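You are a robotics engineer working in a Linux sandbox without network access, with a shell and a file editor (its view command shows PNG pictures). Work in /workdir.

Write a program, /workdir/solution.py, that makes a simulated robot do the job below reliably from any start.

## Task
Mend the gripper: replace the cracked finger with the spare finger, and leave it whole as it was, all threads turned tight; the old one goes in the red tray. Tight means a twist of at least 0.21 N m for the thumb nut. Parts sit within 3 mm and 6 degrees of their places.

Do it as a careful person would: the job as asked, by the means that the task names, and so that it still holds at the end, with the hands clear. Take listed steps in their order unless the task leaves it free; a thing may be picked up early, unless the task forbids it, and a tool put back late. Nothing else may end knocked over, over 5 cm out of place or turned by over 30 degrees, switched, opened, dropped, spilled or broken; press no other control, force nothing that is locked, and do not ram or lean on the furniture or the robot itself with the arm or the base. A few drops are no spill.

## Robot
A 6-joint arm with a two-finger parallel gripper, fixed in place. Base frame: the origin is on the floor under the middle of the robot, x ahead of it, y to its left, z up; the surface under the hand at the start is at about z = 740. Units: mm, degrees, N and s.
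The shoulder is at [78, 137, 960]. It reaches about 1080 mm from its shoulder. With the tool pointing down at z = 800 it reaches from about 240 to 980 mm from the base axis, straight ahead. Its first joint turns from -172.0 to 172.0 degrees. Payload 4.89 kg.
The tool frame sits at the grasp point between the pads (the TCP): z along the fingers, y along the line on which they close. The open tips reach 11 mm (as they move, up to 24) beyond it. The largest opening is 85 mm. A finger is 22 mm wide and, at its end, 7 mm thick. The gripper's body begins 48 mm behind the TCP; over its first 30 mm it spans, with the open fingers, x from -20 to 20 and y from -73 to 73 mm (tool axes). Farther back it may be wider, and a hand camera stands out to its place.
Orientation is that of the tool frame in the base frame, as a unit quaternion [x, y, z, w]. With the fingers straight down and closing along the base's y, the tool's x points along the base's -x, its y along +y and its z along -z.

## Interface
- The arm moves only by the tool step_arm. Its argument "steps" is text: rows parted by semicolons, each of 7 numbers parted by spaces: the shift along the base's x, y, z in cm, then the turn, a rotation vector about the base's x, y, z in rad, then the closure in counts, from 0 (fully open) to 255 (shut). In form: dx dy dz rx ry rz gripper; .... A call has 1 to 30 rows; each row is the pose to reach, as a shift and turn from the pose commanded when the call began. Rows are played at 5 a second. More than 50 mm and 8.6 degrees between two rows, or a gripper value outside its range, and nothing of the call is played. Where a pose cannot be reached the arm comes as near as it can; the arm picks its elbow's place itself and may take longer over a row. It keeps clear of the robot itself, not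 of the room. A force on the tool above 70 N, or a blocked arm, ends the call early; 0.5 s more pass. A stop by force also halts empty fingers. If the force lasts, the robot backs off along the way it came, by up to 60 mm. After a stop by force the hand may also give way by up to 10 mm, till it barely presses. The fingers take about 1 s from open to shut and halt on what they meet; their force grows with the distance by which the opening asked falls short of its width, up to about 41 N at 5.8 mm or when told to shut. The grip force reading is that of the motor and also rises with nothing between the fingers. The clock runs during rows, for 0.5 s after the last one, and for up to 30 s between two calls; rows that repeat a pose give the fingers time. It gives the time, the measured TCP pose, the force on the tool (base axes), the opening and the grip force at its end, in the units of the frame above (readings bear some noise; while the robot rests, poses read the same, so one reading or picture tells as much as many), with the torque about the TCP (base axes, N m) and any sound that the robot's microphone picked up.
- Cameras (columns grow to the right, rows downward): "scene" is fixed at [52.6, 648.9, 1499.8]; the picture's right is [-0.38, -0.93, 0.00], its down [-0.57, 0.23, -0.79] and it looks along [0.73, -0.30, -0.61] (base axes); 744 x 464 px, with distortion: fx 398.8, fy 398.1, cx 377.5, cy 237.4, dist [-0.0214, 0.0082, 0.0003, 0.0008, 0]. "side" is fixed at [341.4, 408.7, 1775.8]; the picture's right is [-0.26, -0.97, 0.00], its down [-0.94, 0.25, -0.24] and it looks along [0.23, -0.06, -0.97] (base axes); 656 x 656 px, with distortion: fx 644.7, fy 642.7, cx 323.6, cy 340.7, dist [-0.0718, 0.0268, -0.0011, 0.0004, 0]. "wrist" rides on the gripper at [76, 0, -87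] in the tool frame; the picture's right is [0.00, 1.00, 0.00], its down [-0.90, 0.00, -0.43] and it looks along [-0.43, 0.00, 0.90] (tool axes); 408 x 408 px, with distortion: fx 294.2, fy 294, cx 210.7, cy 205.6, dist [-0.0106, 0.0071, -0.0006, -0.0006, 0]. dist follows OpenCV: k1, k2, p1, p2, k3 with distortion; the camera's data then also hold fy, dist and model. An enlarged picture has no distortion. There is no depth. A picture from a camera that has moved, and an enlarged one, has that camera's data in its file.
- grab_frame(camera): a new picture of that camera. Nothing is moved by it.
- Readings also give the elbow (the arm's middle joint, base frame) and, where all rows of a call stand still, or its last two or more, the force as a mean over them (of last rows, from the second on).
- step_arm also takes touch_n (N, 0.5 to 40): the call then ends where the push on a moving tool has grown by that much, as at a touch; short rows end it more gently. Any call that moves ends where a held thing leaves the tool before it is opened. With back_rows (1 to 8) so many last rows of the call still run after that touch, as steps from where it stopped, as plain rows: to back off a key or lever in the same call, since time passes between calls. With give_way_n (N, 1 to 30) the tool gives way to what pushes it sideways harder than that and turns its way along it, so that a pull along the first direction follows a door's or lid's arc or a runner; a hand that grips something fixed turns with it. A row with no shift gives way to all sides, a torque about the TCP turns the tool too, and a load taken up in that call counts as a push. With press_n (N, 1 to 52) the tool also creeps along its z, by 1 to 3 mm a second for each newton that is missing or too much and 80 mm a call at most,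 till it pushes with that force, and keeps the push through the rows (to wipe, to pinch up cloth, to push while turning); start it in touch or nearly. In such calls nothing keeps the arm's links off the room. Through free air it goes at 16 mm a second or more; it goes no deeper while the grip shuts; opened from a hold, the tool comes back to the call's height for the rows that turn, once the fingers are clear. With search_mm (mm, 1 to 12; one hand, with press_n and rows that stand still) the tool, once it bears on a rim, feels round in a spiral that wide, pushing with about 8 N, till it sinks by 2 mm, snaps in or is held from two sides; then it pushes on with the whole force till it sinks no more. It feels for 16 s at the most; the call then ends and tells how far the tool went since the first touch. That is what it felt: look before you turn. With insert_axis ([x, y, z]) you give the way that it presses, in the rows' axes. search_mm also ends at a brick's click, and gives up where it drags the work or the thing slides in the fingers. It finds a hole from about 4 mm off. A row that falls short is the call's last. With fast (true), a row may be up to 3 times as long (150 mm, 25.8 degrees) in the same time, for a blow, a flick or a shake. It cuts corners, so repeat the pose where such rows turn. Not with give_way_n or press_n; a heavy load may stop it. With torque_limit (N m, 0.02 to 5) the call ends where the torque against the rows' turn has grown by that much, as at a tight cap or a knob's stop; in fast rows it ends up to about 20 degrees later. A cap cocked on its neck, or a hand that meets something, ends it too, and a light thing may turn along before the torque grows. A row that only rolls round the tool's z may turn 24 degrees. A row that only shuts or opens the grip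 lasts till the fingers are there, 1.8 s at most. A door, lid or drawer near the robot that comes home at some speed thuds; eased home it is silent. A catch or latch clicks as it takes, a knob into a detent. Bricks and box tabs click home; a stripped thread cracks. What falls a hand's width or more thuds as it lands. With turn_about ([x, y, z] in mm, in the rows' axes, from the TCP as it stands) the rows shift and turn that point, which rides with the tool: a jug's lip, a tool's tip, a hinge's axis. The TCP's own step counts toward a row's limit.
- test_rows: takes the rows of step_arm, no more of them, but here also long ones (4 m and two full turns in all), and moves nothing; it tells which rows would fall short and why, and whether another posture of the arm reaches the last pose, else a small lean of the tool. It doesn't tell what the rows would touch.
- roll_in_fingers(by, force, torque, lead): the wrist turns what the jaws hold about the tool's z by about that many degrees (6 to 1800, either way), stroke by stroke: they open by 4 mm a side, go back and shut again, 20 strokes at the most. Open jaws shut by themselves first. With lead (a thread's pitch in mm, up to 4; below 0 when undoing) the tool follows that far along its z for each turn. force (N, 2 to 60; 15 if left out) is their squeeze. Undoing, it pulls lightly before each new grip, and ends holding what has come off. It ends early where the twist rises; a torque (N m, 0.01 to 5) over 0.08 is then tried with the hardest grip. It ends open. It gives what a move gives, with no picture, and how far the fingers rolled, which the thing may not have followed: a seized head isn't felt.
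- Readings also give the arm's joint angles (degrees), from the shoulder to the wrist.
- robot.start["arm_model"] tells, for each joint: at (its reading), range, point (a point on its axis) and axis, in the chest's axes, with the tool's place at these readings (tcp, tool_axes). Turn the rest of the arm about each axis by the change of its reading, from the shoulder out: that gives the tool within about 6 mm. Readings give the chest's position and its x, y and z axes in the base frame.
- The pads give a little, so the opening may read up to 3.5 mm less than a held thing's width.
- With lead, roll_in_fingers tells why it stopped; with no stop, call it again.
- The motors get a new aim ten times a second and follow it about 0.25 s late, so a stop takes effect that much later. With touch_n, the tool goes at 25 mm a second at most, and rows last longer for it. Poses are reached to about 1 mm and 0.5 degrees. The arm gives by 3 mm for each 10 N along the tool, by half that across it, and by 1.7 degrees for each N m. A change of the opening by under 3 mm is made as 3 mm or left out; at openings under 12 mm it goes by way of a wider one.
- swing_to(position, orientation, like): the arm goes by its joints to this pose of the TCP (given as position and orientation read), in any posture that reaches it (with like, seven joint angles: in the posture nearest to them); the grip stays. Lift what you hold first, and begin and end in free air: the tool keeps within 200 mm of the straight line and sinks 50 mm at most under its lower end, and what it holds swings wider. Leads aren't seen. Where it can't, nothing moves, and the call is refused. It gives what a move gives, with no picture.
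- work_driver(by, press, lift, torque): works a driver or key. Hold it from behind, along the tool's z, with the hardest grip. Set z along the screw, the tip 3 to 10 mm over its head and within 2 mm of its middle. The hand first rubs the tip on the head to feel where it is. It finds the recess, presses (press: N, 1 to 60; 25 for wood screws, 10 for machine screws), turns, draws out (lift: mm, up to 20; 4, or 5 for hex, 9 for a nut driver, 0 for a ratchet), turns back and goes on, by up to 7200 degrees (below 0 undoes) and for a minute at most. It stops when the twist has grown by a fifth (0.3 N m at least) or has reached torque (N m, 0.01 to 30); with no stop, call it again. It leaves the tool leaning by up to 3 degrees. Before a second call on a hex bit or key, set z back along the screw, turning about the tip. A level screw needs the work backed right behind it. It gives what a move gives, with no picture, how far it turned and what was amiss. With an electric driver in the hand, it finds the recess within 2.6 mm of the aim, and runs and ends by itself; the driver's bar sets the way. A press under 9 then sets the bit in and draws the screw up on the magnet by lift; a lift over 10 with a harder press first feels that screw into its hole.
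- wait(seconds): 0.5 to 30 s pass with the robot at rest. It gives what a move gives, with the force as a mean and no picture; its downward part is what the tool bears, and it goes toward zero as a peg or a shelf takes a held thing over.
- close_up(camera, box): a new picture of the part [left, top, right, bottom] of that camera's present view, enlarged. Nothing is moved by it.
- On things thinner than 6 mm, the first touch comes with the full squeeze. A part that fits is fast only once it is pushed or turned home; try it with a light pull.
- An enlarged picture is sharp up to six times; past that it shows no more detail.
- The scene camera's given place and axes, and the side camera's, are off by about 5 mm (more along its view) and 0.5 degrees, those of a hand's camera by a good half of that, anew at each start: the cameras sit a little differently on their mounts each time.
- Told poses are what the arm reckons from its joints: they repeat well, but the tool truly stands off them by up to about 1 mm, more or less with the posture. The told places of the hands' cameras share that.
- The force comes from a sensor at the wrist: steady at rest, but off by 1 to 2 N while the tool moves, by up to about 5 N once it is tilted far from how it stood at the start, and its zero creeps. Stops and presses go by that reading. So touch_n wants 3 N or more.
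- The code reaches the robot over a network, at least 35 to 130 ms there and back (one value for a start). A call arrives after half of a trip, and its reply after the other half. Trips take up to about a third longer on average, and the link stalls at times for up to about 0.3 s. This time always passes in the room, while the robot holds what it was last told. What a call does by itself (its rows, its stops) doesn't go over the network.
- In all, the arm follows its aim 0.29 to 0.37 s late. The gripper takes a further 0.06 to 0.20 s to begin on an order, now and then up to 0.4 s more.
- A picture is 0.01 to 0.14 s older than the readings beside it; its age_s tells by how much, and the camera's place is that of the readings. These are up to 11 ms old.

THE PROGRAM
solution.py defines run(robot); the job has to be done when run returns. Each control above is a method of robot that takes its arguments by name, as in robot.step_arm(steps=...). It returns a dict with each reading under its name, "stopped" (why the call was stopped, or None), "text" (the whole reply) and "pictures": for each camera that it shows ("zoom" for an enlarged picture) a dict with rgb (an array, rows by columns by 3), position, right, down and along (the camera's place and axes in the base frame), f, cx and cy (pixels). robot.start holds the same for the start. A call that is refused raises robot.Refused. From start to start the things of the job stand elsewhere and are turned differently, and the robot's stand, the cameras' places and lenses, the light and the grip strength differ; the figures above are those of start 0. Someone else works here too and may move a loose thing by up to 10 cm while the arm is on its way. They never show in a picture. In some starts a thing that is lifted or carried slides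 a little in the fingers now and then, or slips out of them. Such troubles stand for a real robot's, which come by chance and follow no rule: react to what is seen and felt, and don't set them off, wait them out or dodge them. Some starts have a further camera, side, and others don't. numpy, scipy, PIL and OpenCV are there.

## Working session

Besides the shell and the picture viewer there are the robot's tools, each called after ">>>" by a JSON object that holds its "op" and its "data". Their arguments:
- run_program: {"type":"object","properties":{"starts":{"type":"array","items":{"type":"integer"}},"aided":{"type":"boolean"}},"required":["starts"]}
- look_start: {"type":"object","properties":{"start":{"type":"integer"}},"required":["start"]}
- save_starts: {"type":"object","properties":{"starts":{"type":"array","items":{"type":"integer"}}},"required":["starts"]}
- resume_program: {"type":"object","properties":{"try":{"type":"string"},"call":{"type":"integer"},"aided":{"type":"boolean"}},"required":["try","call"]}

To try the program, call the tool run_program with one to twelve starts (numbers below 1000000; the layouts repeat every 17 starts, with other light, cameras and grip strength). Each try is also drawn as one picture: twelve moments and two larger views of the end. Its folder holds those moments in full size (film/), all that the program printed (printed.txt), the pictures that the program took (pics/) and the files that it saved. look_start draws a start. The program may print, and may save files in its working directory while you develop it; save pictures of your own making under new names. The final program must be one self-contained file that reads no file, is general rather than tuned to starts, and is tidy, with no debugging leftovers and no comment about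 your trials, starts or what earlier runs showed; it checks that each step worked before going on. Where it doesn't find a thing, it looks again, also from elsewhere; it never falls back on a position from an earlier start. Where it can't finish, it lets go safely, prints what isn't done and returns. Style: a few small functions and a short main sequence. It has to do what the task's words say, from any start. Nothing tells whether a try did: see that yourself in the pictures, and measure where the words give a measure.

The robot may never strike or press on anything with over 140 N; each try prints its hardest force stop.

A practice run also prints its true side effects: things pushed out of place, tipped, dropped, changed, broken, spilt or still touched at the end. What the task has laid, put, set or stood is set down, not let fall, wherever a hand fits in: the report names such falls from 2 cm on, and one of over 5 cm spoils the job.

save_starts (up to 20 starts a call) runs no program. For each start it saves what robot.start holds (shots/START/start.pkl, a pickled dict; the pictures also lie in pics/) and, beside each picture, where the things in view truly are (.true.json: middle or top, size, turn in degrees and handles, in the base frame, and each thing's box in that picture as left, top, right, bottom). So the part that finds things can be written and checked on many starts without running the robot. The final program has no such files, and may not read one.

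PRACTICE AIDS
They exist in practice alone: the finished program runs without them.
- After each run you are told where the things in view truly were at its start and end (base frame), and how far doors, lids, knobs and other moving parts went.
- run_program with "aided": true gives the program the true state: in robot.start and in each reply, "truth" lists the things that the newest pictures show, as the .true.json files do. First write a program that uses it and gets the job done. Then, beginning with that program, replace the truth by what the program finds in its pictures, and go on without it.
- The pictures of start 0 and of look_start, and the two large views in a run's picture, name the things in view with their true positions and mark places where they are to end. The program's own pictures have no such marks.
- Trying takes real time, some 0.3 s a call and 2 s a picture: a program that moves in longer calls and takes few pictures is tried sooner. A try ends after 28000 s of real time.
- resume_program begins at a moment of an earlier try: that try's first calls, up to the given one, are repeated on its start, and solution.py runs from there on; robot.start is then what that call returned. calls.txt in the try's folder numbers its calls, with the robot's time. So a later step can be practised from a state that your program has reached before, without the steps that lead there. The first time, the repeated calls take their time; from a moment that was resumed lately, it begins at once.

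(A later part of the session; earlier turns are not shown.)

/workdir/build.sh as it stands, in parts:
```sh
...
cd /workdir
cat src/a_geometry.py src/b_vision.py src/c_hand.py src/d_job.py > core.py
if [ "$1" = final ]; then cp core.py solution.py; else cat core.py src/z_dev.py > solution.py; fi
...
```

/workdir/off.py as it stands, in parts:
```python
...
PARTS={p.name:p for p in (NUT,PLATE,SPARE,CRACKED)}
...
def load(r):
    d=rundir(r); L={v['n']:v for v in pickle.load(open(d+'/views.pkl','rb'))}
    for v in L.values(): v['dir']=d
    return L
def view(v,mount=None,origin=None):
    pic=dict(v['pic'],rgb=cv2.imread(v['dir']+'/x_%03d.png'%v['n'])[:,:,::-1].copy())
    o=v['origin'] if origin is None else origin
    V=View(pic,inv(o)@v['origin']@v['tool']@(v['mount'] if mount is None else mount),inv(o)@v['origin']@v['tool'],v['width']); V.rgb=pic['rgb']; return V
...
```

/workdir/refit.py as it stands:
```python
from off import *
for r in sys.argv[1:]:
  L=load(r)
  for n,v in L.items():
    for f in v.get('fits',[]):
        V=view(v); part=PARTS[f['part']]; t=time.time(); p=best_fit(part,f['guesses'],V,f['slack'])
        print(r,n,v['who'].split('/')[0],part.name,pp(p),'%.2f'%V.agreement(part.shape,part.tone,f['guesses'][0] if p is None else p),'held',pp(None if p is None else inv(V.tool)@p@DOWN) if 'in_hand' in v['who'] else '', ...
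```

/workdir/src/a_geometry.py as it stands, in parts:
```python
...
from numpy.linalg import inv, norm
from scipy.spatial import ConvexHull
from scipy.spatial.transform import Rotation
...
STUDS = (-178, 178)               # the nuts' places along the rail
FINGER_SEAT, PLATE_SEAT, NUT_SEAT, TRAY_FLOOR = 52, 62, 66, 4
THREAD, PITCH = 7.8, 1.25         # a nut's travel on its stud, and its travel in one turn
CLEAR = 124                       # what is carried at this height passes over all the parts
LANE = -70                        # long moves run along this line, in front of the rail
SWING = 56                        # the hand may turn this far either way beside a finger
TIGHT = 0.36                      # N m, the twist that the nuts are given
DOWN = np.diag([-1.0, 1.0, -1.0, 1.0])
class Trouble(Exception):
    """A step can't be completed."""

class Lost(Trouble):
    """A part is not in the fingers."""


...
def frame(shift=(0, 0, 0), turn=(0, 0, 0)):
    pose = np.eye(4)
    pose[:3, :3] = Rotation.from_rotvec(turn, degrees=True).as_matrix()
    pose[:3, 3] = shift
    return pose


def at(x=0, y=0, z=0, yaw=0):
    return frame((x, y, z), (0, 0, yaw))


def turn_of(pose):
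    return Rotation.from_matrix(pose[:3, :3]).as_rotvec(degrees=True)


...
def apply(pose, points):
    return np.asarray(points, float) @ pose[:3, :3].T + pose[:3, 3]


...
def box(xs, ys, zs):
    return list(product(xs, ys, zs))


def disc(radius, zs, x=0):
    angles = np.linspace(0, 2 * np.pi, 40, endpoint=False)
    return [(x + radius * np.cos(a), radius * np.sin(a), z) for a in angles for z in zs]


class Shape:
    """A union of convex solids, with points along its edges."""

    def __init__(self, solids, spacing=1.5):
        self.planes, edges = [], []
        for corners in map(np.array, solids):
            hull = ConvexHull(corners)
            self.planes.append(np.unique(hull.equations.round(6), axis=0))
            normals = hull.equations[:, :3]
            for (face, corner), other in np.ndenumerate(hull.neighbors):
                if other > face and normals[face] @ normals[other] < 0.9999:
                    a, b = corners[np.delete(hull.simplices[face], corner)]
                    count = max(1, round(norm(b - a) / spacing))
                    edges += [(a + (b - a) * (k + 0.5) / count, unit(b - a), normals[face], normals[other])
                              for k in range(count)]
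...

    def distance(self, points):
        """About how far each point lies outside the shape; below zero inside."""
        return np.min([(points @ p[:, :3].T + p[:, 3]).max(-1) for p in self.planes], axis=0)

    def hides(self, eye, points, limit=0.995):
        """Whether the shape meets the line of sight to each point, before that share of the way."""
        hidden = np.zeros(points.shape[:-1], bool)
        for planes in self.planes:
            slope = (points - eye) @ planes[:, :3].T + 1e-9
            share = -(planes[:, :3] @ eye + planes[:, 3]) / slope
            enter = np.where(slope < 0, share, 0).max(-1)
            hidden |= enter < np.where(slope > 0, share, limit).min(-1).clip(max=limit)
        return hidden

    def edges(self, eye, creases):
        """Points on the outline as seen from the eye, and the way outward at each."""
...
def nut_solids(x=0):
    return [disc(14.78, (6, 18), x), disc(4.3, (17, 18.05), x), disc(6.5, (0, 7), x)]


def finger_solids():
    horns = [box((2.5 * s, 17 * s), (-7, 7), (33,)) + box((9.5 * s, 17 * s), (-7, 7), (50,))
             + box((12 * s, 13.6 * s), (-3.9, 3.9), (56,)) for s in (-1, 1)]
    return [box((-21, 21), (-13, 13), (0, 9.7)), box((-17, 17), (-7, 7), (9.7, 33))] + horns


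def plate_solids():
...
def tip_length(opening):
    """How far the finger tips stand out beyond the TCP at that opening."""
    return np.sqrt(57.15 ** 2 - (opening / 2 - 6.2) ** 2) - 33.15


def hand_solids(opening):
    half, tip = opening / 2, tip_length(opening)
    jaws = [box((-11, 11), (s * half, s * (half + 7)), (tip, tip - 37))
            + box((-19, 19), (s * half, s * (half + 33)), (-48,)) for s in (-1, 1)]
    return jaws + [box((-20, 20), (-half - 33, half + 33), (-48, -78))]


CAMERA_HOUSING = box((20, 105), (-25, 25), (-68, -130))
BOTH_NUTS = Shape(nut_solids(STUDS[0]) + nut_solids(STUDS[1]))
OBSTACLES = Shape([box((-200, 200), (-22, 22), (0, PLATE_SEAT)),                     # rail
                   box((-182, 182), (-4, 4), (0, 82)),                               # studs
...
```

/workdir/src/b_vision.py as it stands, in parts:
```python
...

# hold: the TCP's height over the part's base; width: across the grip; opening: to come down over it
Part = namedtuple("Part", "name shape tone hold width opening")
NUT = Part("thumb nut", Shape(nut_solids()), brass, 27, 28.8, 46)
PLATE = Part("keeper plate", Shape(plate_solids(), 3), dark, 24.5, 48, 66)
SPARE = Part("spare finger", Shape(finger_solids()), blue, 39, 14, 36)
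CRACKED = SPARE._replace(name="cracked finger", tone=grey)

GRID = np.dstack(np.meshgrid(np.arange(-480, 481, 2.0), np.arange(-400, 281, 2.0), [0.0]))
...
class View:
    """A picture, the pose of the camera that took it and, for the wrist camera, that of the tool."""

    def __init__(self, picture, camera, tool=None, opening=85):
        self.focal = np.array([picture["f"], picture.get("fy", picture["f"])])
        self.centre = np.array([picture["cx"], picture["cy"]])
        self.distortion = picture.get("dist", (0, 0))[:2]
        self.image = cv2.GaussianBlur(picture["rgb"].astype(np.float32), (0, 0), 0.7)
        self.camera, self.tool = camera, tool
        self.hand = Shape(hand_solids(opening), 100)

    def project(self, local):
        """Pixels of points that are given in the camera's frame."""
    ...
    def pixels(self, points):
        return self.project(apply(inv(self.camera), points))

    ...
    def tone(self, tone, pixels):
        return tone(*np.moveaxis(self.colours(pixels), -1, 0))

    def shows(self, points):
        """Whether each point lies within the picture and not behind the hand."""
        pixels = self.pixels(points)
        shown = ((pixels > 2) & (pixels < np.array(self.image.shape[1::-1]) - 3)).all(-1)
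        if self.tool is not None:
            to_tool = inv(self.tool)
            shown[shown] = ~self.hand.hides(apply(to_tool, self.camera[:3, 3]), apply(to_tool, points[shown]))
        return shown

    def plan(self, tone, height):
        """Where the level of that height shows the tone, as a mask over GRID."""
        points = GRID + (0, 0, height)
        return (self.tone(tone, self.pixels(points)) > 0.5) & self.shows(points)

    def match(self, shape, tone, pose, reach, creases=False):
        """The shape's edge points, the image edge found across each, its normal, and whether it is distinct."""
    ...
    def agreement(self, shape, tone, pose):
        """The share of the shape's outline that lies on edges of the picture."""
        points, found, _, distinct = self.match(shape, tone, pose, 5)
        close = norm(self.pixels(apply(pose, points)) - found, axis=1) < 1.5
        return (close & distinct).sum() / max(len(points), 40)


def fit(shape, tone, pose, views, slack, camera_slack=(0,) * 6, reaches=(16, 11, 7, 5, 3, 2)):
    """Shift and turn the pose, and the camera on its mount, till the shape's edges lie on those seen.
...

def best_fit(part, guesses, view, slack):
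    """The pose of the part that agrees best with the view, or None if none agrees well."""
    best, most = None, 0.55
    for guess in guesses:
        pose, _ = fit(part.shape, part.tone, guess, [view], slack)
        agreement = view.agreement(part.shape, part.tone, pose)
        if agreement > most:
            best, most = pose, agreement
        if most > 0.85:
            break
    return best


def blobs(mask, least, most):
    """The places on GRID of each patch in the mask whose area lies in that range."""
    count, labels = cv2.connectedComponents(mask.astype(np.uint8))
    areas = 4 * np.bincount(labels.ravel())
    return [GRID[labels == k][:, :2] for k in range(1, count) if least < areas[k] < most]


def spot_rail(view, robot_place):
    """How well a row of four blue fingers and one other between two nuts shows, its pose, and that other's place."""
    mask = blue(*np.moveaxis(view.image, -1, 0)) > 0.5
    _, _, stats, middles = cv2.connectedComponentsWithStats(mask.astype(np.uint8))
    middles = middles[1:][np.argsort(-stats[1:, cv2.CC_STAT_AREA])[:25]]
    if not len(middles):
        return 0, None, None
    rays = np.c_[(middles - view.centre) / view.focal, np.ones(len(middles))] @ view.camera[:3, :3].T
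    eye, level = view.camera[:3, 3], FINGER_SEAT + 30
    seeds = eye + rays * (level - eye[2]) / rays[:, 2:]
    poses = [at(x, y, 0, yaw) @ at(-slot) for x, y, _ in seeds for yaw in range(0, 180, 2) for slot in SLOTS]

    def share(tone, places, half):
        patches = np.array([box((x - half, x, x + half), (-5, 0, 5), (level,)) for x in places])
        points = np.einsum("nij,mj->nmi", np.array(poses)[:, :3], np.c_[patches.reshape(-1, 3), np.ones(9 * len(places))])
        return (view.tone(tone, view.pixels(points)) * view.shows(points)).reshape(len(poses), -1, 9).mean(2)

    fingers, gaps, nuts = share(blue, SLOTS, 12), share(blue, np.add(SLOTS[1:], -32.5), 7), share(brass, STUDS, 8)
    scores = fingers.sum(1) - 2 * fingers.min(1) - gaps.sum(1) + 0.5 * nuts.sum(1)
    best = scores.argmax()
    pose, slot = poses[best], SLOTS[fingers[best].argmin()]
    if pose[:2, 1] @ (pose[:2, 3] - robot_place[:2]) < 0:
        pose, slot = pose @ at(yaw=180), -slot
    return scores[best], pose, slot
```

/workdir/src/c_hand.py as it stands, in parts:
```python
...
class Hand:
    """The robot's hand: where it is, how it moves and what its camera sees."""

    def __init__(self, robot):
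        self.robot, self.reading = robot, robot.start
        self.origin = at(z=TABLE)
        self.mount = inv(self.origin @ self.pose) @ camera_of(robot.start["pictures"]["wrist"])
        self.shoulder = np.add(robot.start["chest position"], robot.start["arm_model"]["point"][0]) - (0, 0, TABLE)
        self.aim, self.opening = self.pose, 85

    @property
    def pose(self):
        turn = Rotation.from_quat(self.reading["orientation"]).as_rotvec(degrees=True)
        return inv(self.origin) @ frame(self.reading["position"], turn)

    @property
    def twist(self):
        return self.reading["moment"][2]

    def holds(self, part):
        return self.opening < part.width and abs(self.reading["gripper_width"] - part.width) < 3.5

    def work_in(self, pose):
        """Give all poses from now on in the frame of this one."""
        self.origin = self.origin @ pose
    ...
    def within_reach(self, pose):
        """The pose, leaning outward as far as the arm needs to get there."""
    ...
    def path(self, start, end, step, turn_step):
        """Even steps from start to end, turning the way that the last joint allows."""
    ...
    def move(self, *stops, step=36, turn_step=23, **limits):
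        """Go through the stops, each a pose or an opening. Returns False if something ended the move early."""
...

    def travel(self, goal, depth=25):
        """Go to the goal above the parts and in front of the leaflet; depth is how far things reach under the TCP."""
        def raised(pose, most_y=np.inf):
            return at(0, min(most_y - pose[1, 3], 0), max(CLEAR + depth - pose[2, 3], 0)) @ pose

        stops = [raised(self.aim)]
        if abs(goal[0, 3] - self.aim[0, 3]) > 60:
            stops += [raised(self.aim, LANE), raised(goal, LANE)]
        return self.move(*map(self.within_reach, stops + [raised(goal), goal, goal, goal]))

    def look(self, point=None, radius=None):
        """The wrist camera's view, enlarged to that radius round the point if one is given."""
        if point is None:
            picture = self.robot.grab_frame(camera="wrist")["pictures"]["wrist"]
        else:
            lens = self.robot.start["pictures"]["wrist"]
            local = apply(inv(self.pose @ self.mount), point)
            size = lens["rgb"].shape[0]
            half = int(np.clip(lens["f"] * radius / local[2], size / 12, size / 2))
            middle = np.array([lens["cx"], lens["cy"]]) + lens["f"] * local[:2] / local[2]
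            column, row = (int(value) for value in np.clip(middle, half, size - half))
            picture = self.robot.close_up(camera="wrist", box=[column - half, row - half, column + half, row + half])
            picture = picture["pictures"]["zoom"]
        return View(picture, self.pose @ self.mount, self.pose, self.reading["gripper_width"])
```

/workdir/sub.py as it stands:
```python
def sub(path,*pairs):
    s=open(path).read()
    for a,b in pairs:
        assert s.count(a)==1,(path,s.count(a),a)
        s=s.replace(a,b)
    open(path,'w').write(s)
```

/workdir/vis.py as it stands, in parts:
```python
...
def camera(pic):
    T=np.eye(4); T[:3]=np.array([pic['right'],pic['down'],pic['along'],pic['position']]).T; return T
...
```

```bash
cd /workdir && python refit.py 12:5 | tail -22 | cut -c1-200; python off.py 12:5 500 3 141 145 147 149 153 155
```

```text
12:5 125 in_hand cracked finger [-236.28 20.63 123.48 | yaw 0.11 zx 3.60 zy -8.88] 0.71 held [-1.68 -0.13 39.95 | yaw -0.19 zx -2.70 zy -0.04] 0.4s
12:5 127 in_hand cracked finger [-235.78 16.99 21.55 | yaw -0.61 zx 2.65 zy -4.22] 0.69 held [-1.68 -0.24 39.86 | yaw 0.20 zx -2.92 zy 0.24] 0.4s
12:5 131 in_hand cracked finger [-236.88 17.17 6.46 | yaw 0.68 zx 5.55 zy -4.11] 0.73 held [-0.51 -0.18 38.96 | yaw 0.09 zx -0.06 zy 0.17] 0.4s
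12:5 136 search spare finger [286.62 -74.15 2.95 | yaw 5.39 zx 0.00 zy 0.00] 0.85 held  0.1s
12:5 140 pick spare finger [287.05 -73.83 3.66 | yaw 5.17 zx 0.00 zy 0.00] 0.98 held  0.0s
12:5 147 in_hand spare finger [63.79 0.32 123.87 | yaw -179.94 zx 0.41 zy -0.15] 0.88 held [-0.94 -0.19 39.04 | yaw 0.11 zx -0.41 zy 0.17] 0.0s
12:5 149 in_hand spare finger [60.46 0.27 77.83 | yaw -179.86 zx 10.44 zy 0.07] 0.75 held [-5.54 -0.22 37.22 | yaw 0.08 zx -11.01 zy 0.28] 0.4s
12:5 153 in_hand spare finger [70.15 -0.12 58.12 | yaw 179.91 zx -10.84 zy -0.26] 0.71 held [-0.61 -0.19 39.08 | yaw 0.06 zx -0.11 zy 0.14] 0.4s
12:5 157 pick keeper plate [-0.04 -250.59 -0.01 | yaw 179.97 zx 0.00 zy 0.00] 0.96 held  0.1s
12:5 163 in_hand keeper plate [0.04 0.70 123.19 | yaw 179.82 zx 0.29 zy 0.06] 0.84 held [-0.12 -0.30 25.41 | yaw -0.21 zx -0.13 zy 0.06] 1.0s
12:5 165 in_hand keeper plate [0.22 0.61 122.01 | yaw 179.84 zx 0.25 zy 0.06] 0.87 held [-0.04 -0.31 25.19 | yaw -0.23 zx -0.09 zy 0.06] 0.1s
12:5 169 in_hand keeper plate [-0.28 0.89 105.52 | yaw -179.75 zx -2.29 zy -0.49] 0.83 held [0.17 -0.33 25.09 | yaw -0.10 zx 1.56 zy 0.08] 1.0s
12:5 171 in_hand keeper plate [0.92 -0.65 122.50 | yaw 179.76 zx 0.22 zy 0.25] 0.85 held [0.13 -0.35 25.11 | yaw -0.07 zx 1.48 zy 0.00] 0.1s
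12:5 175 in_hand keeper plate [0.42 0.57 105.84 | yaw -179.92 zx -2.31 zy -0.25] 0.84 held [0.36 -0.32 24.96 | yaw 0.08 zx 3.61 zy 0.09] 1.0s
12:5 177 in_hand keeper plate [0.46 -0.83 122.53 | yaw 179.98 zx 0.23 zy 0.18] 0.87 held [0.36 -0.33 25.00 | yaw 0.11 zx 3.50 zy 0.02] 0.1s
12:5 181 in_hand keeper plate [-0.94 0.81 106.16 | yaw 179.89 zx -1.41 zy -0.10] 0.82 held [0.46 -0.33 24.85 | yaw 0.12 zx 4.49 zy 0.06] 1.0s
12:5 183 in_hand keeper plate [0.69 -0.83 121.53 | yaw 179.97 zx 0.42 zy 0.42] 0.83 held [0.44 -0.34 24.92 | yaw 0.13 zx 4.36 zy 0.02] 1.0s
12:5 187 in_hand keeper plate [1.16 0.31 105.80 | yaw 179.76 zx -1.70 zy -0.35] 0.78 held [0.54 -0.33 25.03 | yaw 0.14 zx 5.83 zy 0.05] 1.0s
12:5 189 in_hand keeper plate [0.15 -0.36 122.21 | yaw -179.78 zx 0.45 zy 0.13] 0.88 held [0.69 -0.38 24.56 | yaw 0.12 zx 5.79 zy 0.06] 0.1s
12:5 193 in_hand keeper plate [-0.49 -0.88 106.19 | yaw 179.80 zx -1.15 zy 0.48] 0.82 held [0.67 -0.29 24.77 | yaw 0.16 zx 6.90 zy 0.07] 1.0s
12:5 195 in_hand keeper plate [0.37 -0.79 121.79 | yaw 179.86 zx -0.26 zy -0.25] 0.88 held [0.82 -0.40 24.48 | yaw 0.14 zx 6.99 zy -0.01] 0.1s
12:5 199 in_hand keeper plate [-0.12 1.57 106.19 | yaw -179.80 zx -1.58 zy 0.07] 0.78 held [0.76 -0.30 24.79 | yaw 0.23 zx 8.32 zy 0.03] 0.8sTraceback (most recent call last):
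  File "/workdir/off.py", line 28, in <module>
    v=L[n]; V=view(v); f=v.get('fits',[None])[-1]
      ~^^^
KeyError: 141
```

```bash
cd /workdir && python off.py 12:5 500 3 140 147 149 153 163 127
```

```text
(no output)
```

View /workdir/v/a.png

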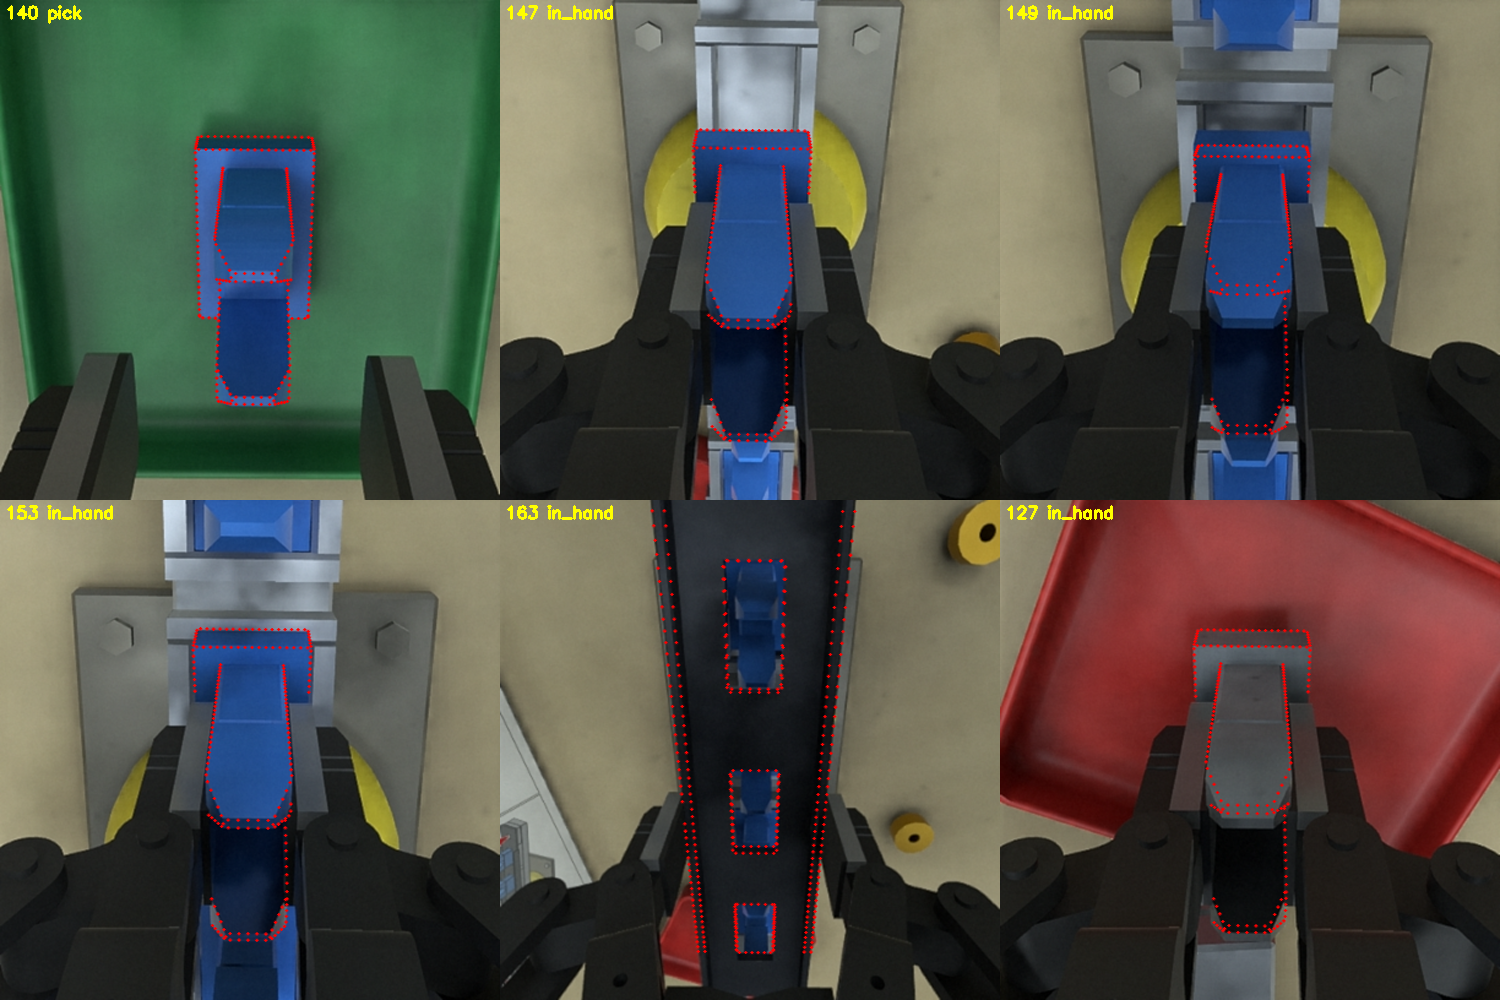

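```bash
cd /workdir && cat > e2.py <<'E'
from off import *
def score(V,part,pose,creases=False):
    pts,found,normals,ok=V.match(part.shape,part.tone,pose,5,creases)
    if not len(pts): return 0
    close=ok&(norm(V.pixels(apply(pose,pts))-found,axis=1)<1.5)
    side=(abs(normals[:,0])>abs(normals[:,1]))*2+(normals.sum(1)>0)
    return np.mean(np.bincount(side,close,4)/np.maximum(np.bincount(side,None,4),6))
for r in sys.argv[1:]:
  L=load(r)
  for n,v in L.items():
    if 'in_hand' not in v['who']: continue
    for f in v.get('fits',[]):
        V=view(v); part=PARTS[f['part']]; res=[]
        if part is NUT: continue
        for gi,g in enumerate(f['guesses']):
            for ri,re in enumerate([(4,3,2),(8,5,3,2),(16,11,7,5,3,2)]):
                p,_=fit(part.shape,part.tone,g,[V],f['slack'],reaches=re)
                h=inv(V.tool)@p@DOWN
                res.append((score(V,part,p),score(V,part,p,True),gi,ri,h[0,3],h[2,3],np.degrees(np.arcsin(h[0,2]))))
        res=np.array(res); fm=lambda a:'%.2f/%.2f g%d r%d x%.1f z%.1f p%.1f'%tuple(a)
        print(r,n,part.name[:6],'| first',fm(res[1]),'| best',fm(res[res[:,0].argmax()]),'| bestc',fm(res[(res[:,0]+res[:,1]).argmax()]))
E
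python e2.py 12:5 12:3 12:1 | cut -c1-170
```

```text
12:5 105 keeper | first 0.99/0.82 g0 r1 x-0.2 z25.5 p-0.1 | best 0.99/0.82 g0 r0 x-0.2 z25.5 p-0.1 | bestc 0.99/0.82 g7 r1 x-0.3 z25.7 p0.2
12:5 107 keeper | first 0.95/0.83 g0 r1 x-0.2 z25.3 p0.0 | best 0.95/0.85 g6 r1 x-0.2 z25.4 p0.1 | bestc 0.95/0.85 g6 r1 x-0.2 z25.4 p0.1
12:5 111 keeper | first 0.99/0.79 g0 r1 x-0.2 z25.4 p0.0 | best 1.00/0.79 g1 r1 x-0.2 z25.5 p0.0 | bestc 1.00/0.79 g8 r2 x-0.2 z25.5 p0.1
12:5 125 cracke | first 0.72/0.70 g0 r1 x-1.5 z40.2 p-1.7 | best 0.80/0.74 g0 r0 x-0.9 z39.2 p-0.2 | bestc 0.80/0.74 g0 r0 x-0.9 z39.2 p-0.2
12:5 127 cracke | first 0.78/0.71 g0 r1 x-0.9 z38.3 p-2.6 | best 0.82/0.71 g0 r0 x-0.8 z39.2 p-0.2 | bestc 0.82/0.71 g0 r0 x-0.8 z39.2 p-0.2
12:5 131 cracke | first 0.58/0.68 g0 r1 x-0.1 z38.9 p0.2 | best 0.78/0.78 g6 r2 x-0.5 z39.0 p-0.1 | bestc 0.78/0.78 g6 r2 x-0.5 z39.0 p-0.1
12:5 147 spare  | first 0.90/0.74 g0 r1 x-0.9 z39.0 p-0.4 | best 0.90/0.74 g0 r0 x-0.9 z39.0 p-0.4 | bestc 0.90/0.75 g0 r2 x-0.9 z39.0 p-0.4
12:5 149 spare  | first 0.79/0.73 g0 r1 x-1.3 z39.8 p-1.8 | best 0.88/0.74 g0 r0 x-0.8 z39.1 p-0.3 | bestc 0.88/0.74 g0 r0 x-0.8 z39.1 p-0.3
12:5 153 spare  | first 0.79/0.69 g0 r1 x-0.8 z39.0 p-0.4 | best 0.79/0.69 g0 r0 x-0.8 z39.0 p-0.4 | bestc 0.78/0.74 g0 r2 x-0.6 z39.1 p-0.1
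12:5 163 keeper | first 0.87/0.75 g0 r1 x-0.0 z25.2 p-0.1 | best 0.87/0.75 g5 r2 x-0.1 z25.4 p-0.1 | bestc 0.87/0.75 g5 r2 x-0.1 z25.4 p-0.1
12:5 165 keeper | first 0.90/0.76 g0 r1 x-0.0 z25.2 p-0.1 | best 0.90/0.76 g5 r2 x-0.1 z25.3 p-0.1 | bestc 0.90/0.77 g2 r2 x-0.1 z25.3 p-0.1
12:5 169 keeper | first 0.81/0.67 g0 r1 x0.2 z25.1 p1.5 | best 0.81/0.68 g0 r0 x0.2 z25.1 p1.5 | bestc 0.81/0.68 g2 r2 x0.2 z25.2 p1.6
12:5 171 keeper | first 0.89/0.74 g0 r1 x0.1 z25.1 p1.5 | best 0.93/0.77 g2 r2 x0.1 z25.2 p1.5 | bestc 0.93/0.77 g2 r2 x0.1 z25.2 p1.5
12:5 175 keeper | first 0.83/0.64 g0 r1 x0.3 z25.0 p3.6 | best 0.83/0.63 g6 r2 x0.4 z25.0 p3.6 | bestc 0.83/0.64 g0 r1 x0.3 z25.0 p3.6
12:5 177 keeper | first 0.89/0.78 g0 r1 x0.4 z25.0 p3.5 | best 0.89/0.78 g0 r0 x0.4 z25.0 p3.5 | bestc 0.89/0.78 g0 r0 x0.4 z25.0 p3.5
12:5 181 keeper | first 0.81/0.72 g0 r1 x0.4 z24.9 p4.4 | best 0.83/0.72 g6 r2 x0.5 z24.8 p4.5 | bestc 0.83/0.72 g6 r2 x0.5 z24.8 p4.5
12:5 183 keeper | first 0.88/0.75 g0 r1 x0.4 z24.9 p4.4 | best 0.88/0.75 g0 r0 x0.4 z24.9 p4.3 | bestc 0.88/0.75 g7 r2 x0.4 z24.9 p4.4
12:5 187 keeper | first 0.77/0.66 g0 r1 x0.5 z24.8 p5.6 | best 0.80/0.66 g0 r0 x0.4 z24.9 p5.1 | bestc 0.80/0.66 g0 r0 x0.4 z24.9 p5.1
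12:5 189 keeper | first 0.91/0.76 g0 r1 x0.7 z24.6 p5.8 | best 0.91/0.77 g1 r2 x0.7 z24.6 p5.8 | bestc 0.91/0.77 g3 r2 x0.7 z24.6 p5.8
12:5 193 keeper | first 0.81/0.71 g0 r1 x0.7 z24.8 p6.9 | best 0.82/0.72 g3 r2 x0.6 z24.8 p6.8 | bestc 0.82/0.72 g3 r2 x0.6 z24.8 p6.8
12:5 195 keeper | first 0.84/0.73 g0 r1 x0.8 z24.5 p7.0 | best 0.84/0.73 g0 r1 x0.8 z24.5 p7.0 | bestc 0.84/0.73 g0 r1 x0.8 z24.5 p7.0
12:5 199 keeper | first 0.73/0.63 g0 r1 x0.8 z24.7 p8.2 | best 0.74/0.63 g8 r2 x0.8 z24.8 p8.3 | bestc 0.73/0.63 g2 r2 x0.7 z24.7 p8.2
12:3 105 keeper | first 0.95/0.81 g0 r1 x-0.3 z25.2 p-0.2 | best 0.98/0.82 g7 r1 x-0.3 z25.3 p-0.1 | bestc 0.98/0.82 g7 r1 x-0.3 z25.3 p-0.1
12:3 107 keeper | first 0.89/0.75 g0 r1 x-0.2 z25.0 p-0.1 | best 0.89/0.75 g0 r0 x-0.2 z25.0 p-0.1 | bestc 0.89/0.76 g6 r1 x-0.2 z25.0 p-0.0
12:3 111 keeper | first 0.97/0.86 g0 r1 x-0.2 z25.1 p-0.1 | best 0.97/0.86 g0 r0 x-0.2 z25.1 p-0.1 | bestc 0.97/0.86 g0 r0 x-0.2 z25.1 p-0.1
12:3 124 cracke | first 0.80/0.68 g0 r1 x-1.4 z38.1 p-2.3 | best 0.80/0.68 g0 r1 x-1.4 z38.1 p-2.3 | bestc 0.80/0.68 g0 r1 x-1.4 z38.1 p-2.3
12:3 126 cracke | first 0.74/0.64 g0 r1 x-1.9 z39.2 p-2.8 | best 0.81/0.67 g3 r2 x-1.9 z39.0 p-3.4 | bestc 0.81/0.67 g3 r2 x-1.9 z39.0 p-3.4
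12:3 130 cracke | first 0.76/0.63 g0 r1 x-1.9 z39.4 p-2.4 | best 0.81/0.64 g3 r2 x-1.9 z38.4 p-4.3 | bestc 0.80/0.66 g6 r2 x-1.8 z38.9 p-3.4
12:3 143 spare  | first 0.76/0.71 g0 r1 x-0.9 z39.7 p-0.5 | best 0.76/0.71 g0 r1 x-0.9 z39.7 p-0.5 | bestc 0.76/0.72 g1 r2 x-1.0 z40.8 p0.3
12:3 145 spare  | first 0.71/0.67 g0 r1 x-0.8 z39.9 p-0.3 | best 0.75/0.72 g1 r2 x-0.9 z40.8 p0.4 | bestc 0.75/0.72 g1 r2 x-0.9 z40.8 p0.4
12:3 149 spare  | first 0.62/0.64 g0 r1 x1.8 z40.8 p2.8 | best 0.70/0.44 g6 r0 x6.8 z40.4 p12.5 | bestc 0.65/0.64 g1 r2 x1.6 z41.0 p2.9
12:3 159 keeper | first 0.87/0.75 g0 r1 x-0.2 z25.4 p-0.4 | best 0.87/0.75 g0 r0 x-0.2 z25.4 p-0.4 | bestc 0.87/0.75 g2 r1 x-0.2 z25.5 p-0.4
12:3 161 keeper | first 0.91/0.79 g0 r1 x-0.2 z25.4 p-0.5 | best 0.92/0.79 g1 r1 x-0.2 z25.4 p-0.5 | bestc 0.91/0.80 g6 r2 x-0.2 z25.4 p-0.4
12:3 165 keeper | first 0.47/0.44 g0 r1 x-0.1 z25.2 p-0.3 | best 0.51/0.42 g3 r2 x-10.2 z24.8 p-0.7 | bestc 0.48/0.46 g1 r0 x-0.1 z25.5 p-0.1
12:1 106 keeper | first 0.87/0.79 g0 r1 x0.2 z25.2 p-0.1 | best 0.93/0.72 g1 r0 x0.1 z25.7 p-0.7 | bestc 0.93/0.72 g1 r0 x0.1 z25.7 p-0.7
12:1 108 keeper | first 0.72/0.70 g0 r1 x0.3 z25.0 p-0.0 | best 0.74/0.71 g6 r1 x0.2 z25.1 p0.1 | bestc 0.74/0.71 g6 r1 x0.2 z25.1 p0.1
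12:1 112 keeper | first 0.82/0.68 g0 r1 x0.3 z25.0 p0.1 | best 0.86/0.71 g8 r2 x0.3 z25.1 p0.1 | bestc 0.86/0.71 g8 r2 x0.3 z25.1 p0.1
12:1 123 cracke | first 0.90/0.74 g0 r1 x-0.6 z41.2 p-0.8 | best 0.90/0.74 g1 r2 x-0.6 z41.3 p-0.8 | bestc 0.90/0.74 g1 r2 x-0.6 z41.3 p-0.8
12:1 125 cracke | first 0.70/0.69 g0 r1 x-0.6 z41.5 p-0.7 | best 0.74/0.71 g1 r2 x-1.2 z42.4 p-2.2 | bestc 0.74/0.71 g1 r2 x-1.2 z42.4 p-2.2
12:1 129 cracke | first 0.77/0.69 g0 r1 x-0.5 z41.2 p-0.7 | best 0.77/0.69 g0 r1 x-0.5 z41.2 p-0.7 | bestc 0.77/0.69 g0 r1 x-0.5 z41.2 p-0.7
12:1 143 spare  | first 0.86/0.74 g0 r1 x-1.3 z39.1 p-0.6 | best 0.86/0.74 g0 r1 x-1.3 z39.1 p-0.6 | bestc 0.86/0.75 g0 r2 x-1.3 z39.2 p-0.6
12:1 145 spare  | first 0.36/0.59 g0 r1 x-1.0 z40.0 p0.0 | best 0.80/0.70 g0 r2 x-1.8 z40.1 p-2.0 | bestc 0.80/0.70 g0 r2 x-1.8 z40.1 p-2.0
12:1 149 spare  | first 0.49/0.44 g0 r1 x-5.3 z42.3 p-1.6 | best 0.66/0.35 g6 r2 x9.5 z38.1 p14.6 | bestc 0.54/0.51 g0 r2 x-5.3 z42.2 p-1.6
```

```bash
cd /workdir && mkdir -p old && cp -r src old/src_012 && cp core.py old/core_012.py && python - <<'E'
from sub import sub
sub('src/a_geometry.py',
('''CLEAR = 124                       # what is carried at this height passes over all the parts
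''','''CLEAR = 150                       # at this height the empty hand passes over all the parts
LOW, MARGIN = 28, 12              # a carried part's least height, and its least distance from things
'''),
('''SWING = 56 ''','''NUT_HOLD = 27                     # the TCP's height over the base of a nut that it turns
SWING = 56 '''),
('''class Lost(Trouble):
    """A part is not in the fingers."""
''','''class Setback(Trouble):
    """A step went wrong, but can be tried again."""
'''),
('''def turn_of(pose):''','''def pitched(angle):
    return frame(turn=(0, angle, 0))


def turn_of(pose):'''),
('''class Shape:
    """A union of convex solids, with points along its edges."""

    def __init__(self, solids, spacing=1.5):
        self.planes, edges = [], []
        for corners in map(np.array, solids):
''','''class Body:
    """A union of convex solids, each given by the planes of its faces."""

    def __init__(self, planes):
        self.planes = planes

    def __add__(self, other):
        return Body(self.planes + other.planes)

    def placed(self, pose):
        return Body([planes @ inv(pose) for planes in self.planes])

    def distance(self, points):
        """About how far each point lies outside the body; below zero inside."""
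        return np.min([(points @ p[:, :3].T + p[:, 3]).max(-1) for p in self.planes], axis=0)

    def hides(self, eye, points, limit=0.995):
        """Whether the body meets the line of sight to each point, before that share of the way."""
        hidden = np.zeros(points.shape[:-1], bool)
        for planes in self.planes:
            slope = (points - eye) @ planes[:, :3].T + 1e-9
            share = -(planes[:, :3] @ eye + planes[:, 3]) / slope
            enter = np.where(slope < 0, share, 0).max(-1)
            hidden |= enter < np.where(slope > 0, share, limit).min(-1).clip(max=limit)
        return hidden


class Shape(Body):
    """A body that is given by the corners of its solids, with points along its edges."""

    def __init__(self, solids, spacing=1.5):
        super().__init__([])
        edges = []
        for corners in map(np.array, solids):
'''),
('''    def distance(self, points):
        """About how far each point lies outside the shape; below zero inside."""
        return np.min([(points @ p[:, :3].T + p[:, 3]).max(-1) for p in self.planes], axis=0)

    def hides(self, eye, points, limit=0.995):
        """Whether the shape meets the line of sight to each point, before that share of the way."""
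        hidden = np.zeros(points.shape[:-1], bool)
        for planes in self.planes:
            slope = (points - eye) @ planes[:, :3].T + 1e-9
            share = -(planes[:, :3] @ eye + planes[:, 3]) / slope
            enter = np.where(slope < 0, share, 0).max(-1)
            hidden |= enter < np.where(slope > 0, share, limit).min(-1).clip(max=limit)
        return hidden

    def edges(''','''    def bottom(self, pose):
        return apply(pose, self.points)[:, 2].min()

    def edges('''),
('''def hand_solids(opening):
    half, tip = opening / 2, tip_length(opening)
''','''def hand_shape(opening):
    half, tip = opening / 2, tip_length(opening)
'''),
('''    return jaws + [box((-20, 20), (-half - 33, half + 33), (-48, -78))]


CAMERA_HOUSING = box((20, 105), (-25, 25), (-68, -130))
''','''    palm, camera = box((-20, 20), (-half - 33, half + 33), (-48, -78)), box((20, 105), (-25, 25), (-68, -130))
    return Shape(jaws + [palm, camera], 7)


'''),
)
s=open('src/a_geometry.py').read()
s=s[:s.index('OBSTACLES = Shape(')]+'''FRAME = Shape([box((-200, 200), (-22, 22), (36, PLATE_SEAT - 1)),                            # rail
               *(box((x - 4, x + 4), (-4, 4), (36, 81)) for x in STUDS),                     # studs
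               box((-90, 90), (-60, 60), (0, 10)), disc(45, (0, 36))], 100)                  # stand
LEAFLET = Shape([box((-240, 240), (85, 400), (0,)) + box((-240, 240), (200, 400), (270,))], 100)
'''
open('src/a_geometry.py','w').write(s)
E
grep -n "stand\|base" shots/0/pics/000_scene.true.json | head -3; python - <<'E'
import json
d=json.load(open('/workdir/shots/0/pics/000_scene.true.json'))
for t in (d['things'] if isinstance(d,dict) else d): print({k:t[k] for k in t if k in('name','centre','size','foot_top_z','top')})
E
```

```text
{'name': 'blue finger', 'centre': [640.0, 480.0, 820.0], 'size': [42.0, 26.0, 56.0], 'foot_top_z': [792.0, 848.0]}
{'name': 'blue finger', 'centre': [640.0, 415.0, 820.0], 'size': [42.0, 26.0, 56.0], 'foot_top_z': [792.0, 848.0]}
{'name': 'blue finger', 'centre': [640.0, 350.0, 820.0], 'size': [42.0, 26.0, 56.0], 'foot_top_z': [792.0, 848.0]}
{'name': 'spare finger', 'centre': [589.0, 42.0, 772.0], 'size': [42.0, 26.0, 56.0], 'foot_top_z': [744.0, 800.0]}
{'name': 'blue finger', 'centre': [640.0, 220.0, 820.0], 'size': [42.0, 26.0, 56.0], 'foot_top_z': [792.0, 848.0]}
{'name': 'keeper plate', 'centre': [640.0, 350.0, 809.0], 'size': [400.0, 48.0, 14.0], 'foot_top_z': [802.0, 816.0]}
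{'name': 'thumb nut', 'centre': [640.0, 528.0, 815.0], 'size': [30.0, 30.0, 18.0], 'foot_top_z': [806.0, 824.0]}
{'name': 'thumb nut', 'centre': [640.0, 172.0, 815.0], 'size': [30.0, 30.0, 18.0], 'foot_top_z': [806.0, 824.0]}
{'name': 'cracked finger', 'centre': [640.0, 285.0, 820.0], 'size': [42.0, 26.0, 56.0], 'foot_top_z': [792.0, 848.0]}
{'name': 'red tray', 'top': [636.0, 627.0, 744.0], 'size': [120.0, 100.0]}
{'name': 'green tray', 'centre': [589.0, 42.0, 750.0], 'size': [130.0, 110.0, 20.0], 'foot_top_z': [740.0, 760.0]}
```

```bash
cd /workdir && cp runs/012_start3/x_005.png v/t1.png; python - <<'E'
import cv2,numpy as np
a=[cv2.resize(cv2.imread('/workdir/runs/012_start3/x_%03d.png'%n),(612,612),interpolation=cv2.INTER_CUBIC) for n in (2,5,21)]
cv2.imwrite('/workdir/v/a.png',np.hstack(a))
E
```

```text
(no output)
```

View /workdir/v/a.png

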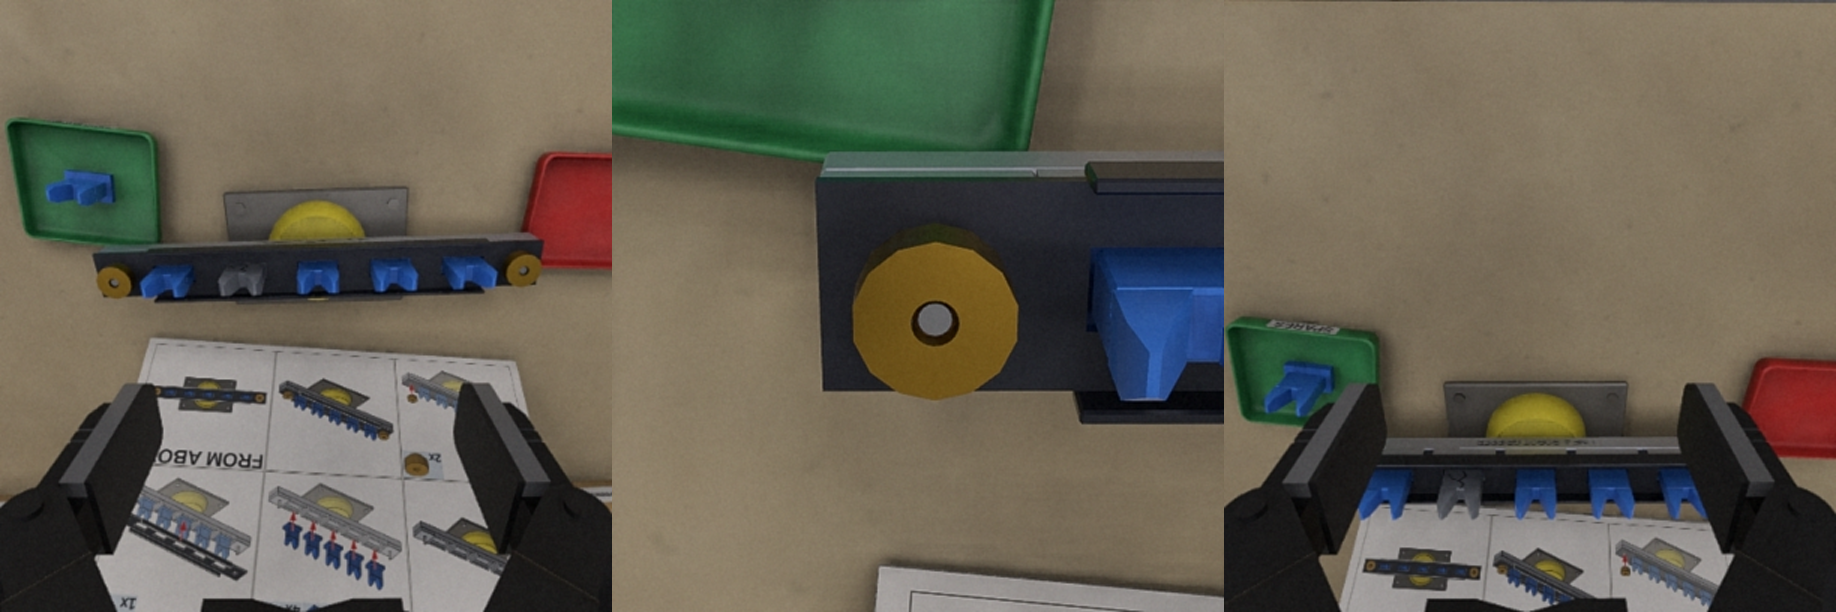

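```bash
cd /workdir && python - <<'E'
from sub import sub
sub('src/b_vision.py',
('''# hold: the TCP's height over the part's base; width: across the grip; opening: to come down over it
Part = namedtuple("Part", "name shape tone hold width opening")
NUT = Part("thumb nut", Shape(nut_solids()), brass, 27, 28.8, 46)
PLATE = Part("keeper plate", Shape(plate_solids(), 3), dark, 24.5, 48, 66)
SPARE = Part("spare finger", Shape(finger_solids()), blue, 39, 14, 36)
CRACKED = SPARE._replace(name="cracked finger", tone=grey)
''','''# middle: the height at which the part is gripped; rests: the pitch and spin of each way in which it can lie
Part = namedtuple("Part", "name shape tone middle rests")
NUT_SHAPE = Shape(nut_solids())
NUTS = [Part(f"{side} thumb nut", NUT_SHAPE, brass, 12, ((0, 0), (36, 0), (90, 0), (180, 0)))
        for side in ("left", "right")]
PLATE = Part("keeper plate", Shape(plate_solids(), 3), dark, 7, ((0, 0),))
SPARE = Part("spare finger", Shape(finger_solids()), blue, 27, ((0, 0), (96, 0), (98, 90)))
CRACKED = SPARE._replace(name="cracked finger", tone=grey)
'''),
('''    """A picture, the pose of the camera that took it and, for the wrist camera, that of the tool."""

    def __init__(self, picture, camera, tool=None, opening=85):
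''','''    """A picture, the pose of the camera that took it, and the body of what blocks its sight."""

    def __init__(self, picture, camera, blockers=Body([])):
'''),
('''        self.camera, self.tool = camera, tool
        self.hand = Shape(hand_solids(opening), 100)
''','''        self.camera, self.blockers = camera, blockers
'''),
('''lies within the picture and not behind the hand."""''','''lies within the picture and not behind a blocker."""'''),
('''        if self.tool is not None:
            to_tool = inv(self.tool)
            shown[shown] = ~self.hand.hides(apply(to_tool, self.camera[:3, 3]), apply(to_tool, points[shown]))
''','''        shown[shown] = ~self.blockers.hides(self.camera[:3, 3], points[shown])
'''),
('''        return (self.tone(tone, self.pixels(points)) > 0.5) & self.shows(points)
''','''        mask = self.tone(tone, self.pixels(points)) > 0.5
        mask[mask] = self.shows(points[mask])
        return mask

    def seen_at(self, points, height):
        """Where the lines of sight to the points pass that height."""
        eye = self.camera[:3, 3]
        return eye + (points - eye) * (height - eye[2]) / (points[..., 2:] - eye[2])
'''),
('''        """The share of the shape's outline that lies on edges of the picture."""
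        points, found, _, distinct = self.match(shape, tone, pose, 5)
        close = norm(self.pixels(apply(pose, points)) - found, axis=1) < 1.5
        return (close & distinct).sum() / max(len(points), 40)
''','''        """The share of the shape's outline that lies on edges of the picture; its four sides count alike."""
        points, found, normals, distinct = self.match(shape, tone, pose, 5)
        close = distinct & (norm(self.pixels(apply(pose, points)) - found, axis=1) < 1.5)
        sides = 2 * (abs(normals[:, 0]) > abs(normals[:, 1])) + (normals.sum(1) > 0)
        return (np.bincount(sides, close, 4) / np.bincount(sides, None, 4).clip(min=4)).mean()
'''),
('''def best_fit(part, guesses, view, slack):
    """The pose of the part that agrees best with the view, or None if none agrees well."""
    best, most = None, 0.55
    for guess in guesses:
        pose, _ = fit(part.shape, part.tone, guess, [view], slack)
        agreement = view.agreement(part.shape, part.tone, pose)
        if agreement > most:
            best, most = pose, agreement
        if most > 0.85:
            break
    return best
''','''def best_fit(part, guesses, views, slack):
    """The pose of the part that agrees best with the views, or None if none agrees well."""
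    best, most = None, 0.55
    for guess, reaches in product(guesses, ((4, 3, 2), (16, 11, 7, 5, 3, 2))):
        pose, _ = fit(part.shape, part.tone, guess, views, slack, reaches=reaches)
        agreement = np.mean([view.agreement(part.shape, part.tone, pose) for view in views])
        if agreement > most:
            best, most = pose, agreement + 0.02
    return best
'''),
('''    return [GRID[labels == k][:, :2] for k in range(1, count) if least < areas[k] < most]''',
 '''    return [GRID[labels == k] for k in range(1, count) if least < areas[k] < most]'''),
('''    eye, level = view.camera[:3, 3], FINGER_SEAT + 30
    seeds = eye + rays * (level - eye[2]) / rays[:, 2:]
''','''    level = FINGER_SEAT + 30
    seeds = view.seen_at(view.camera[:3, 3] + rays, level)
'''),
)
sub('src/c_hand.py',
('''    """The robot's hand: where it is, how it moves and what its camera sees."""''',
 '''    """The robot's hand: where it is, what it holds, what stands round it, how it moves and what it sees."""'''),
('''        self.aim, self.opening = self.pose, 85
''','''        self.aim, self.opening = self.pose, 85
        self.places = {}                    # the pose of each part that is known to stand upright
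        self.part = self.held = None        # the part last gripped, and its pose in the tool's frame
'''),
('''    def holds(self, part):
        return self.opening < part.width and abs(self.reading["gripper_width"] - part.width) < 3.5
''','''    @property
    def holding(self):
        return self.reading["gripper_width"] > self.opening + 4

    def surroundings(self, but=None):
        return sum((part.shape.placed(pose) for part, pose in self.places.items() if part != but), FRAME)
'''),
('''    def travel(self, goal, depth=25):
        """Go to the goal above the parts and in front of the leaflet; depth is how far things reach under the TCP."""
        def raised(pose, most_y=np.inf):
            return at(0, min(most_y - pose[1, 3], 0), max(CLEAR + depth - pose[2, 3], 0)) @ pose

        stops = [raised(self.aim)]
        if abs(goal[0, 3] - self.aim[0, 3]) > 60:
            stops += [raised(self.aim, LANE), raised(goal, LANE)]
        return self.move(*map(self.within_reach, stops + [raised(goal), goal, goal, goal]))

    def look(self, point=None, radius=None):
        """The wrist camera's view, enlarged to that radius round the point if one is given."""
''','''    def route(self, goal):
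        """The corners of a way to the goal that keeps in front of the rail and the leaflet."""
        lane = [at(y=min(LANE - pose[1, 3], 0)) @ pose for pose in (self.aim, goal)]
        return [self.aim, *lane[:2 * (abs(goal[0, 3] - self.aim[0, 3]) > 60 or self.holding)], goal]

    def travel(self, goal):
        """Take the empty hand to the goal, above all the parts."""
        corners = [at(z=max(CLEAR - pose[2, 3], 0)) @ pose for pose in self.route(goal)]
        if not self.move(*map(self.within_reach, corners + [goal] * 3)):
            raise Trouble("the hand's way is blocked")

    def carry(self, goal):
        """Take the held part gently to over its goal, no higher than it needs to clear what is on the way."""
        load = apply(self.held, self.part.shape.points[::5])
        points, things = np.vstack([load, hand_shape(self.reading["gripper_width"]).points]), self.surroundings()

        def least_height(pose):
            lifts = LOW - apply(pose, load)[:, 2].min() + np.arange(0, 120, 3)
            room = things.distance(apply(pose, points) + lifts[:, None, None] * (0, 0, 1)).min(1)
            return pose[2, 3] + max(lifts[room < MARGIN] + 3, default=lifts[0])

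        corners = self.route(self.within_reach(goal @ inv(self.held)))
        poses = [self.aim] + [pose for leg in zip(corners, corners[1:]) for pose in self.path(*leg, 15.9, 7.9)]
        for pose, height in zip(poses, maximum_filter1d([least_height(pose) for pose in poses], 3)):
            pose = at(z=height - pose[2, 3]) @ pose
            if not (self.move(self.within_reach(pose), step=16) and self.holding):
                raise Setback(f"the {self.part.name} did not get to its place")

    def look(self, part=None, point=None, radius=55):
        """The wrist camera's view, enlarged round the point if one is given.

        With a part given, what the other things hide of it is left out.
        """
'''),
('''        return View(picture, self.pose @ self.mount, self.pose, self.reading["gripper_width"])''',
'''        jaws = Body(hand_shape(self.reading["gripper_width"]).planes[:-1]).placed(self.pose)
        return View(picture, self.pose @ self.mount, jaws + self.surroundings(part) + LEAFLET if part else jaws)'''),
('''        for pose, height in zip(poses, maximum_filter1d([least_height(pose) for pose in poses], 3)):
            pose = at(z=height - pose[2, 3]) @ pose
            if not (self.move(self.within_reach(pose), step=16) and self.holding):
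                raise Setback(f"the {self.part.name} did not get to its place")
''','''        heights = maximum_filter1d([least_height(pose) for pose in poses], 3)
        stops = [self.within_reach(at(z=height - pose[2, 3]) @ pose) for pose, height in zip(poses, heights)]
        if not (self.move(*stops, step=17) and self.holding):
            raise Setback(f"the {self.part.name} did not get to its place")
'''),
)
sub('src/a_geometry.py',('from scipy.spatial import ConvexHull','from scipy.ndimage import maximum_filter1d\nfrom scipy.spatial import ConvexHull'))
E
```

```text
(no output)
```

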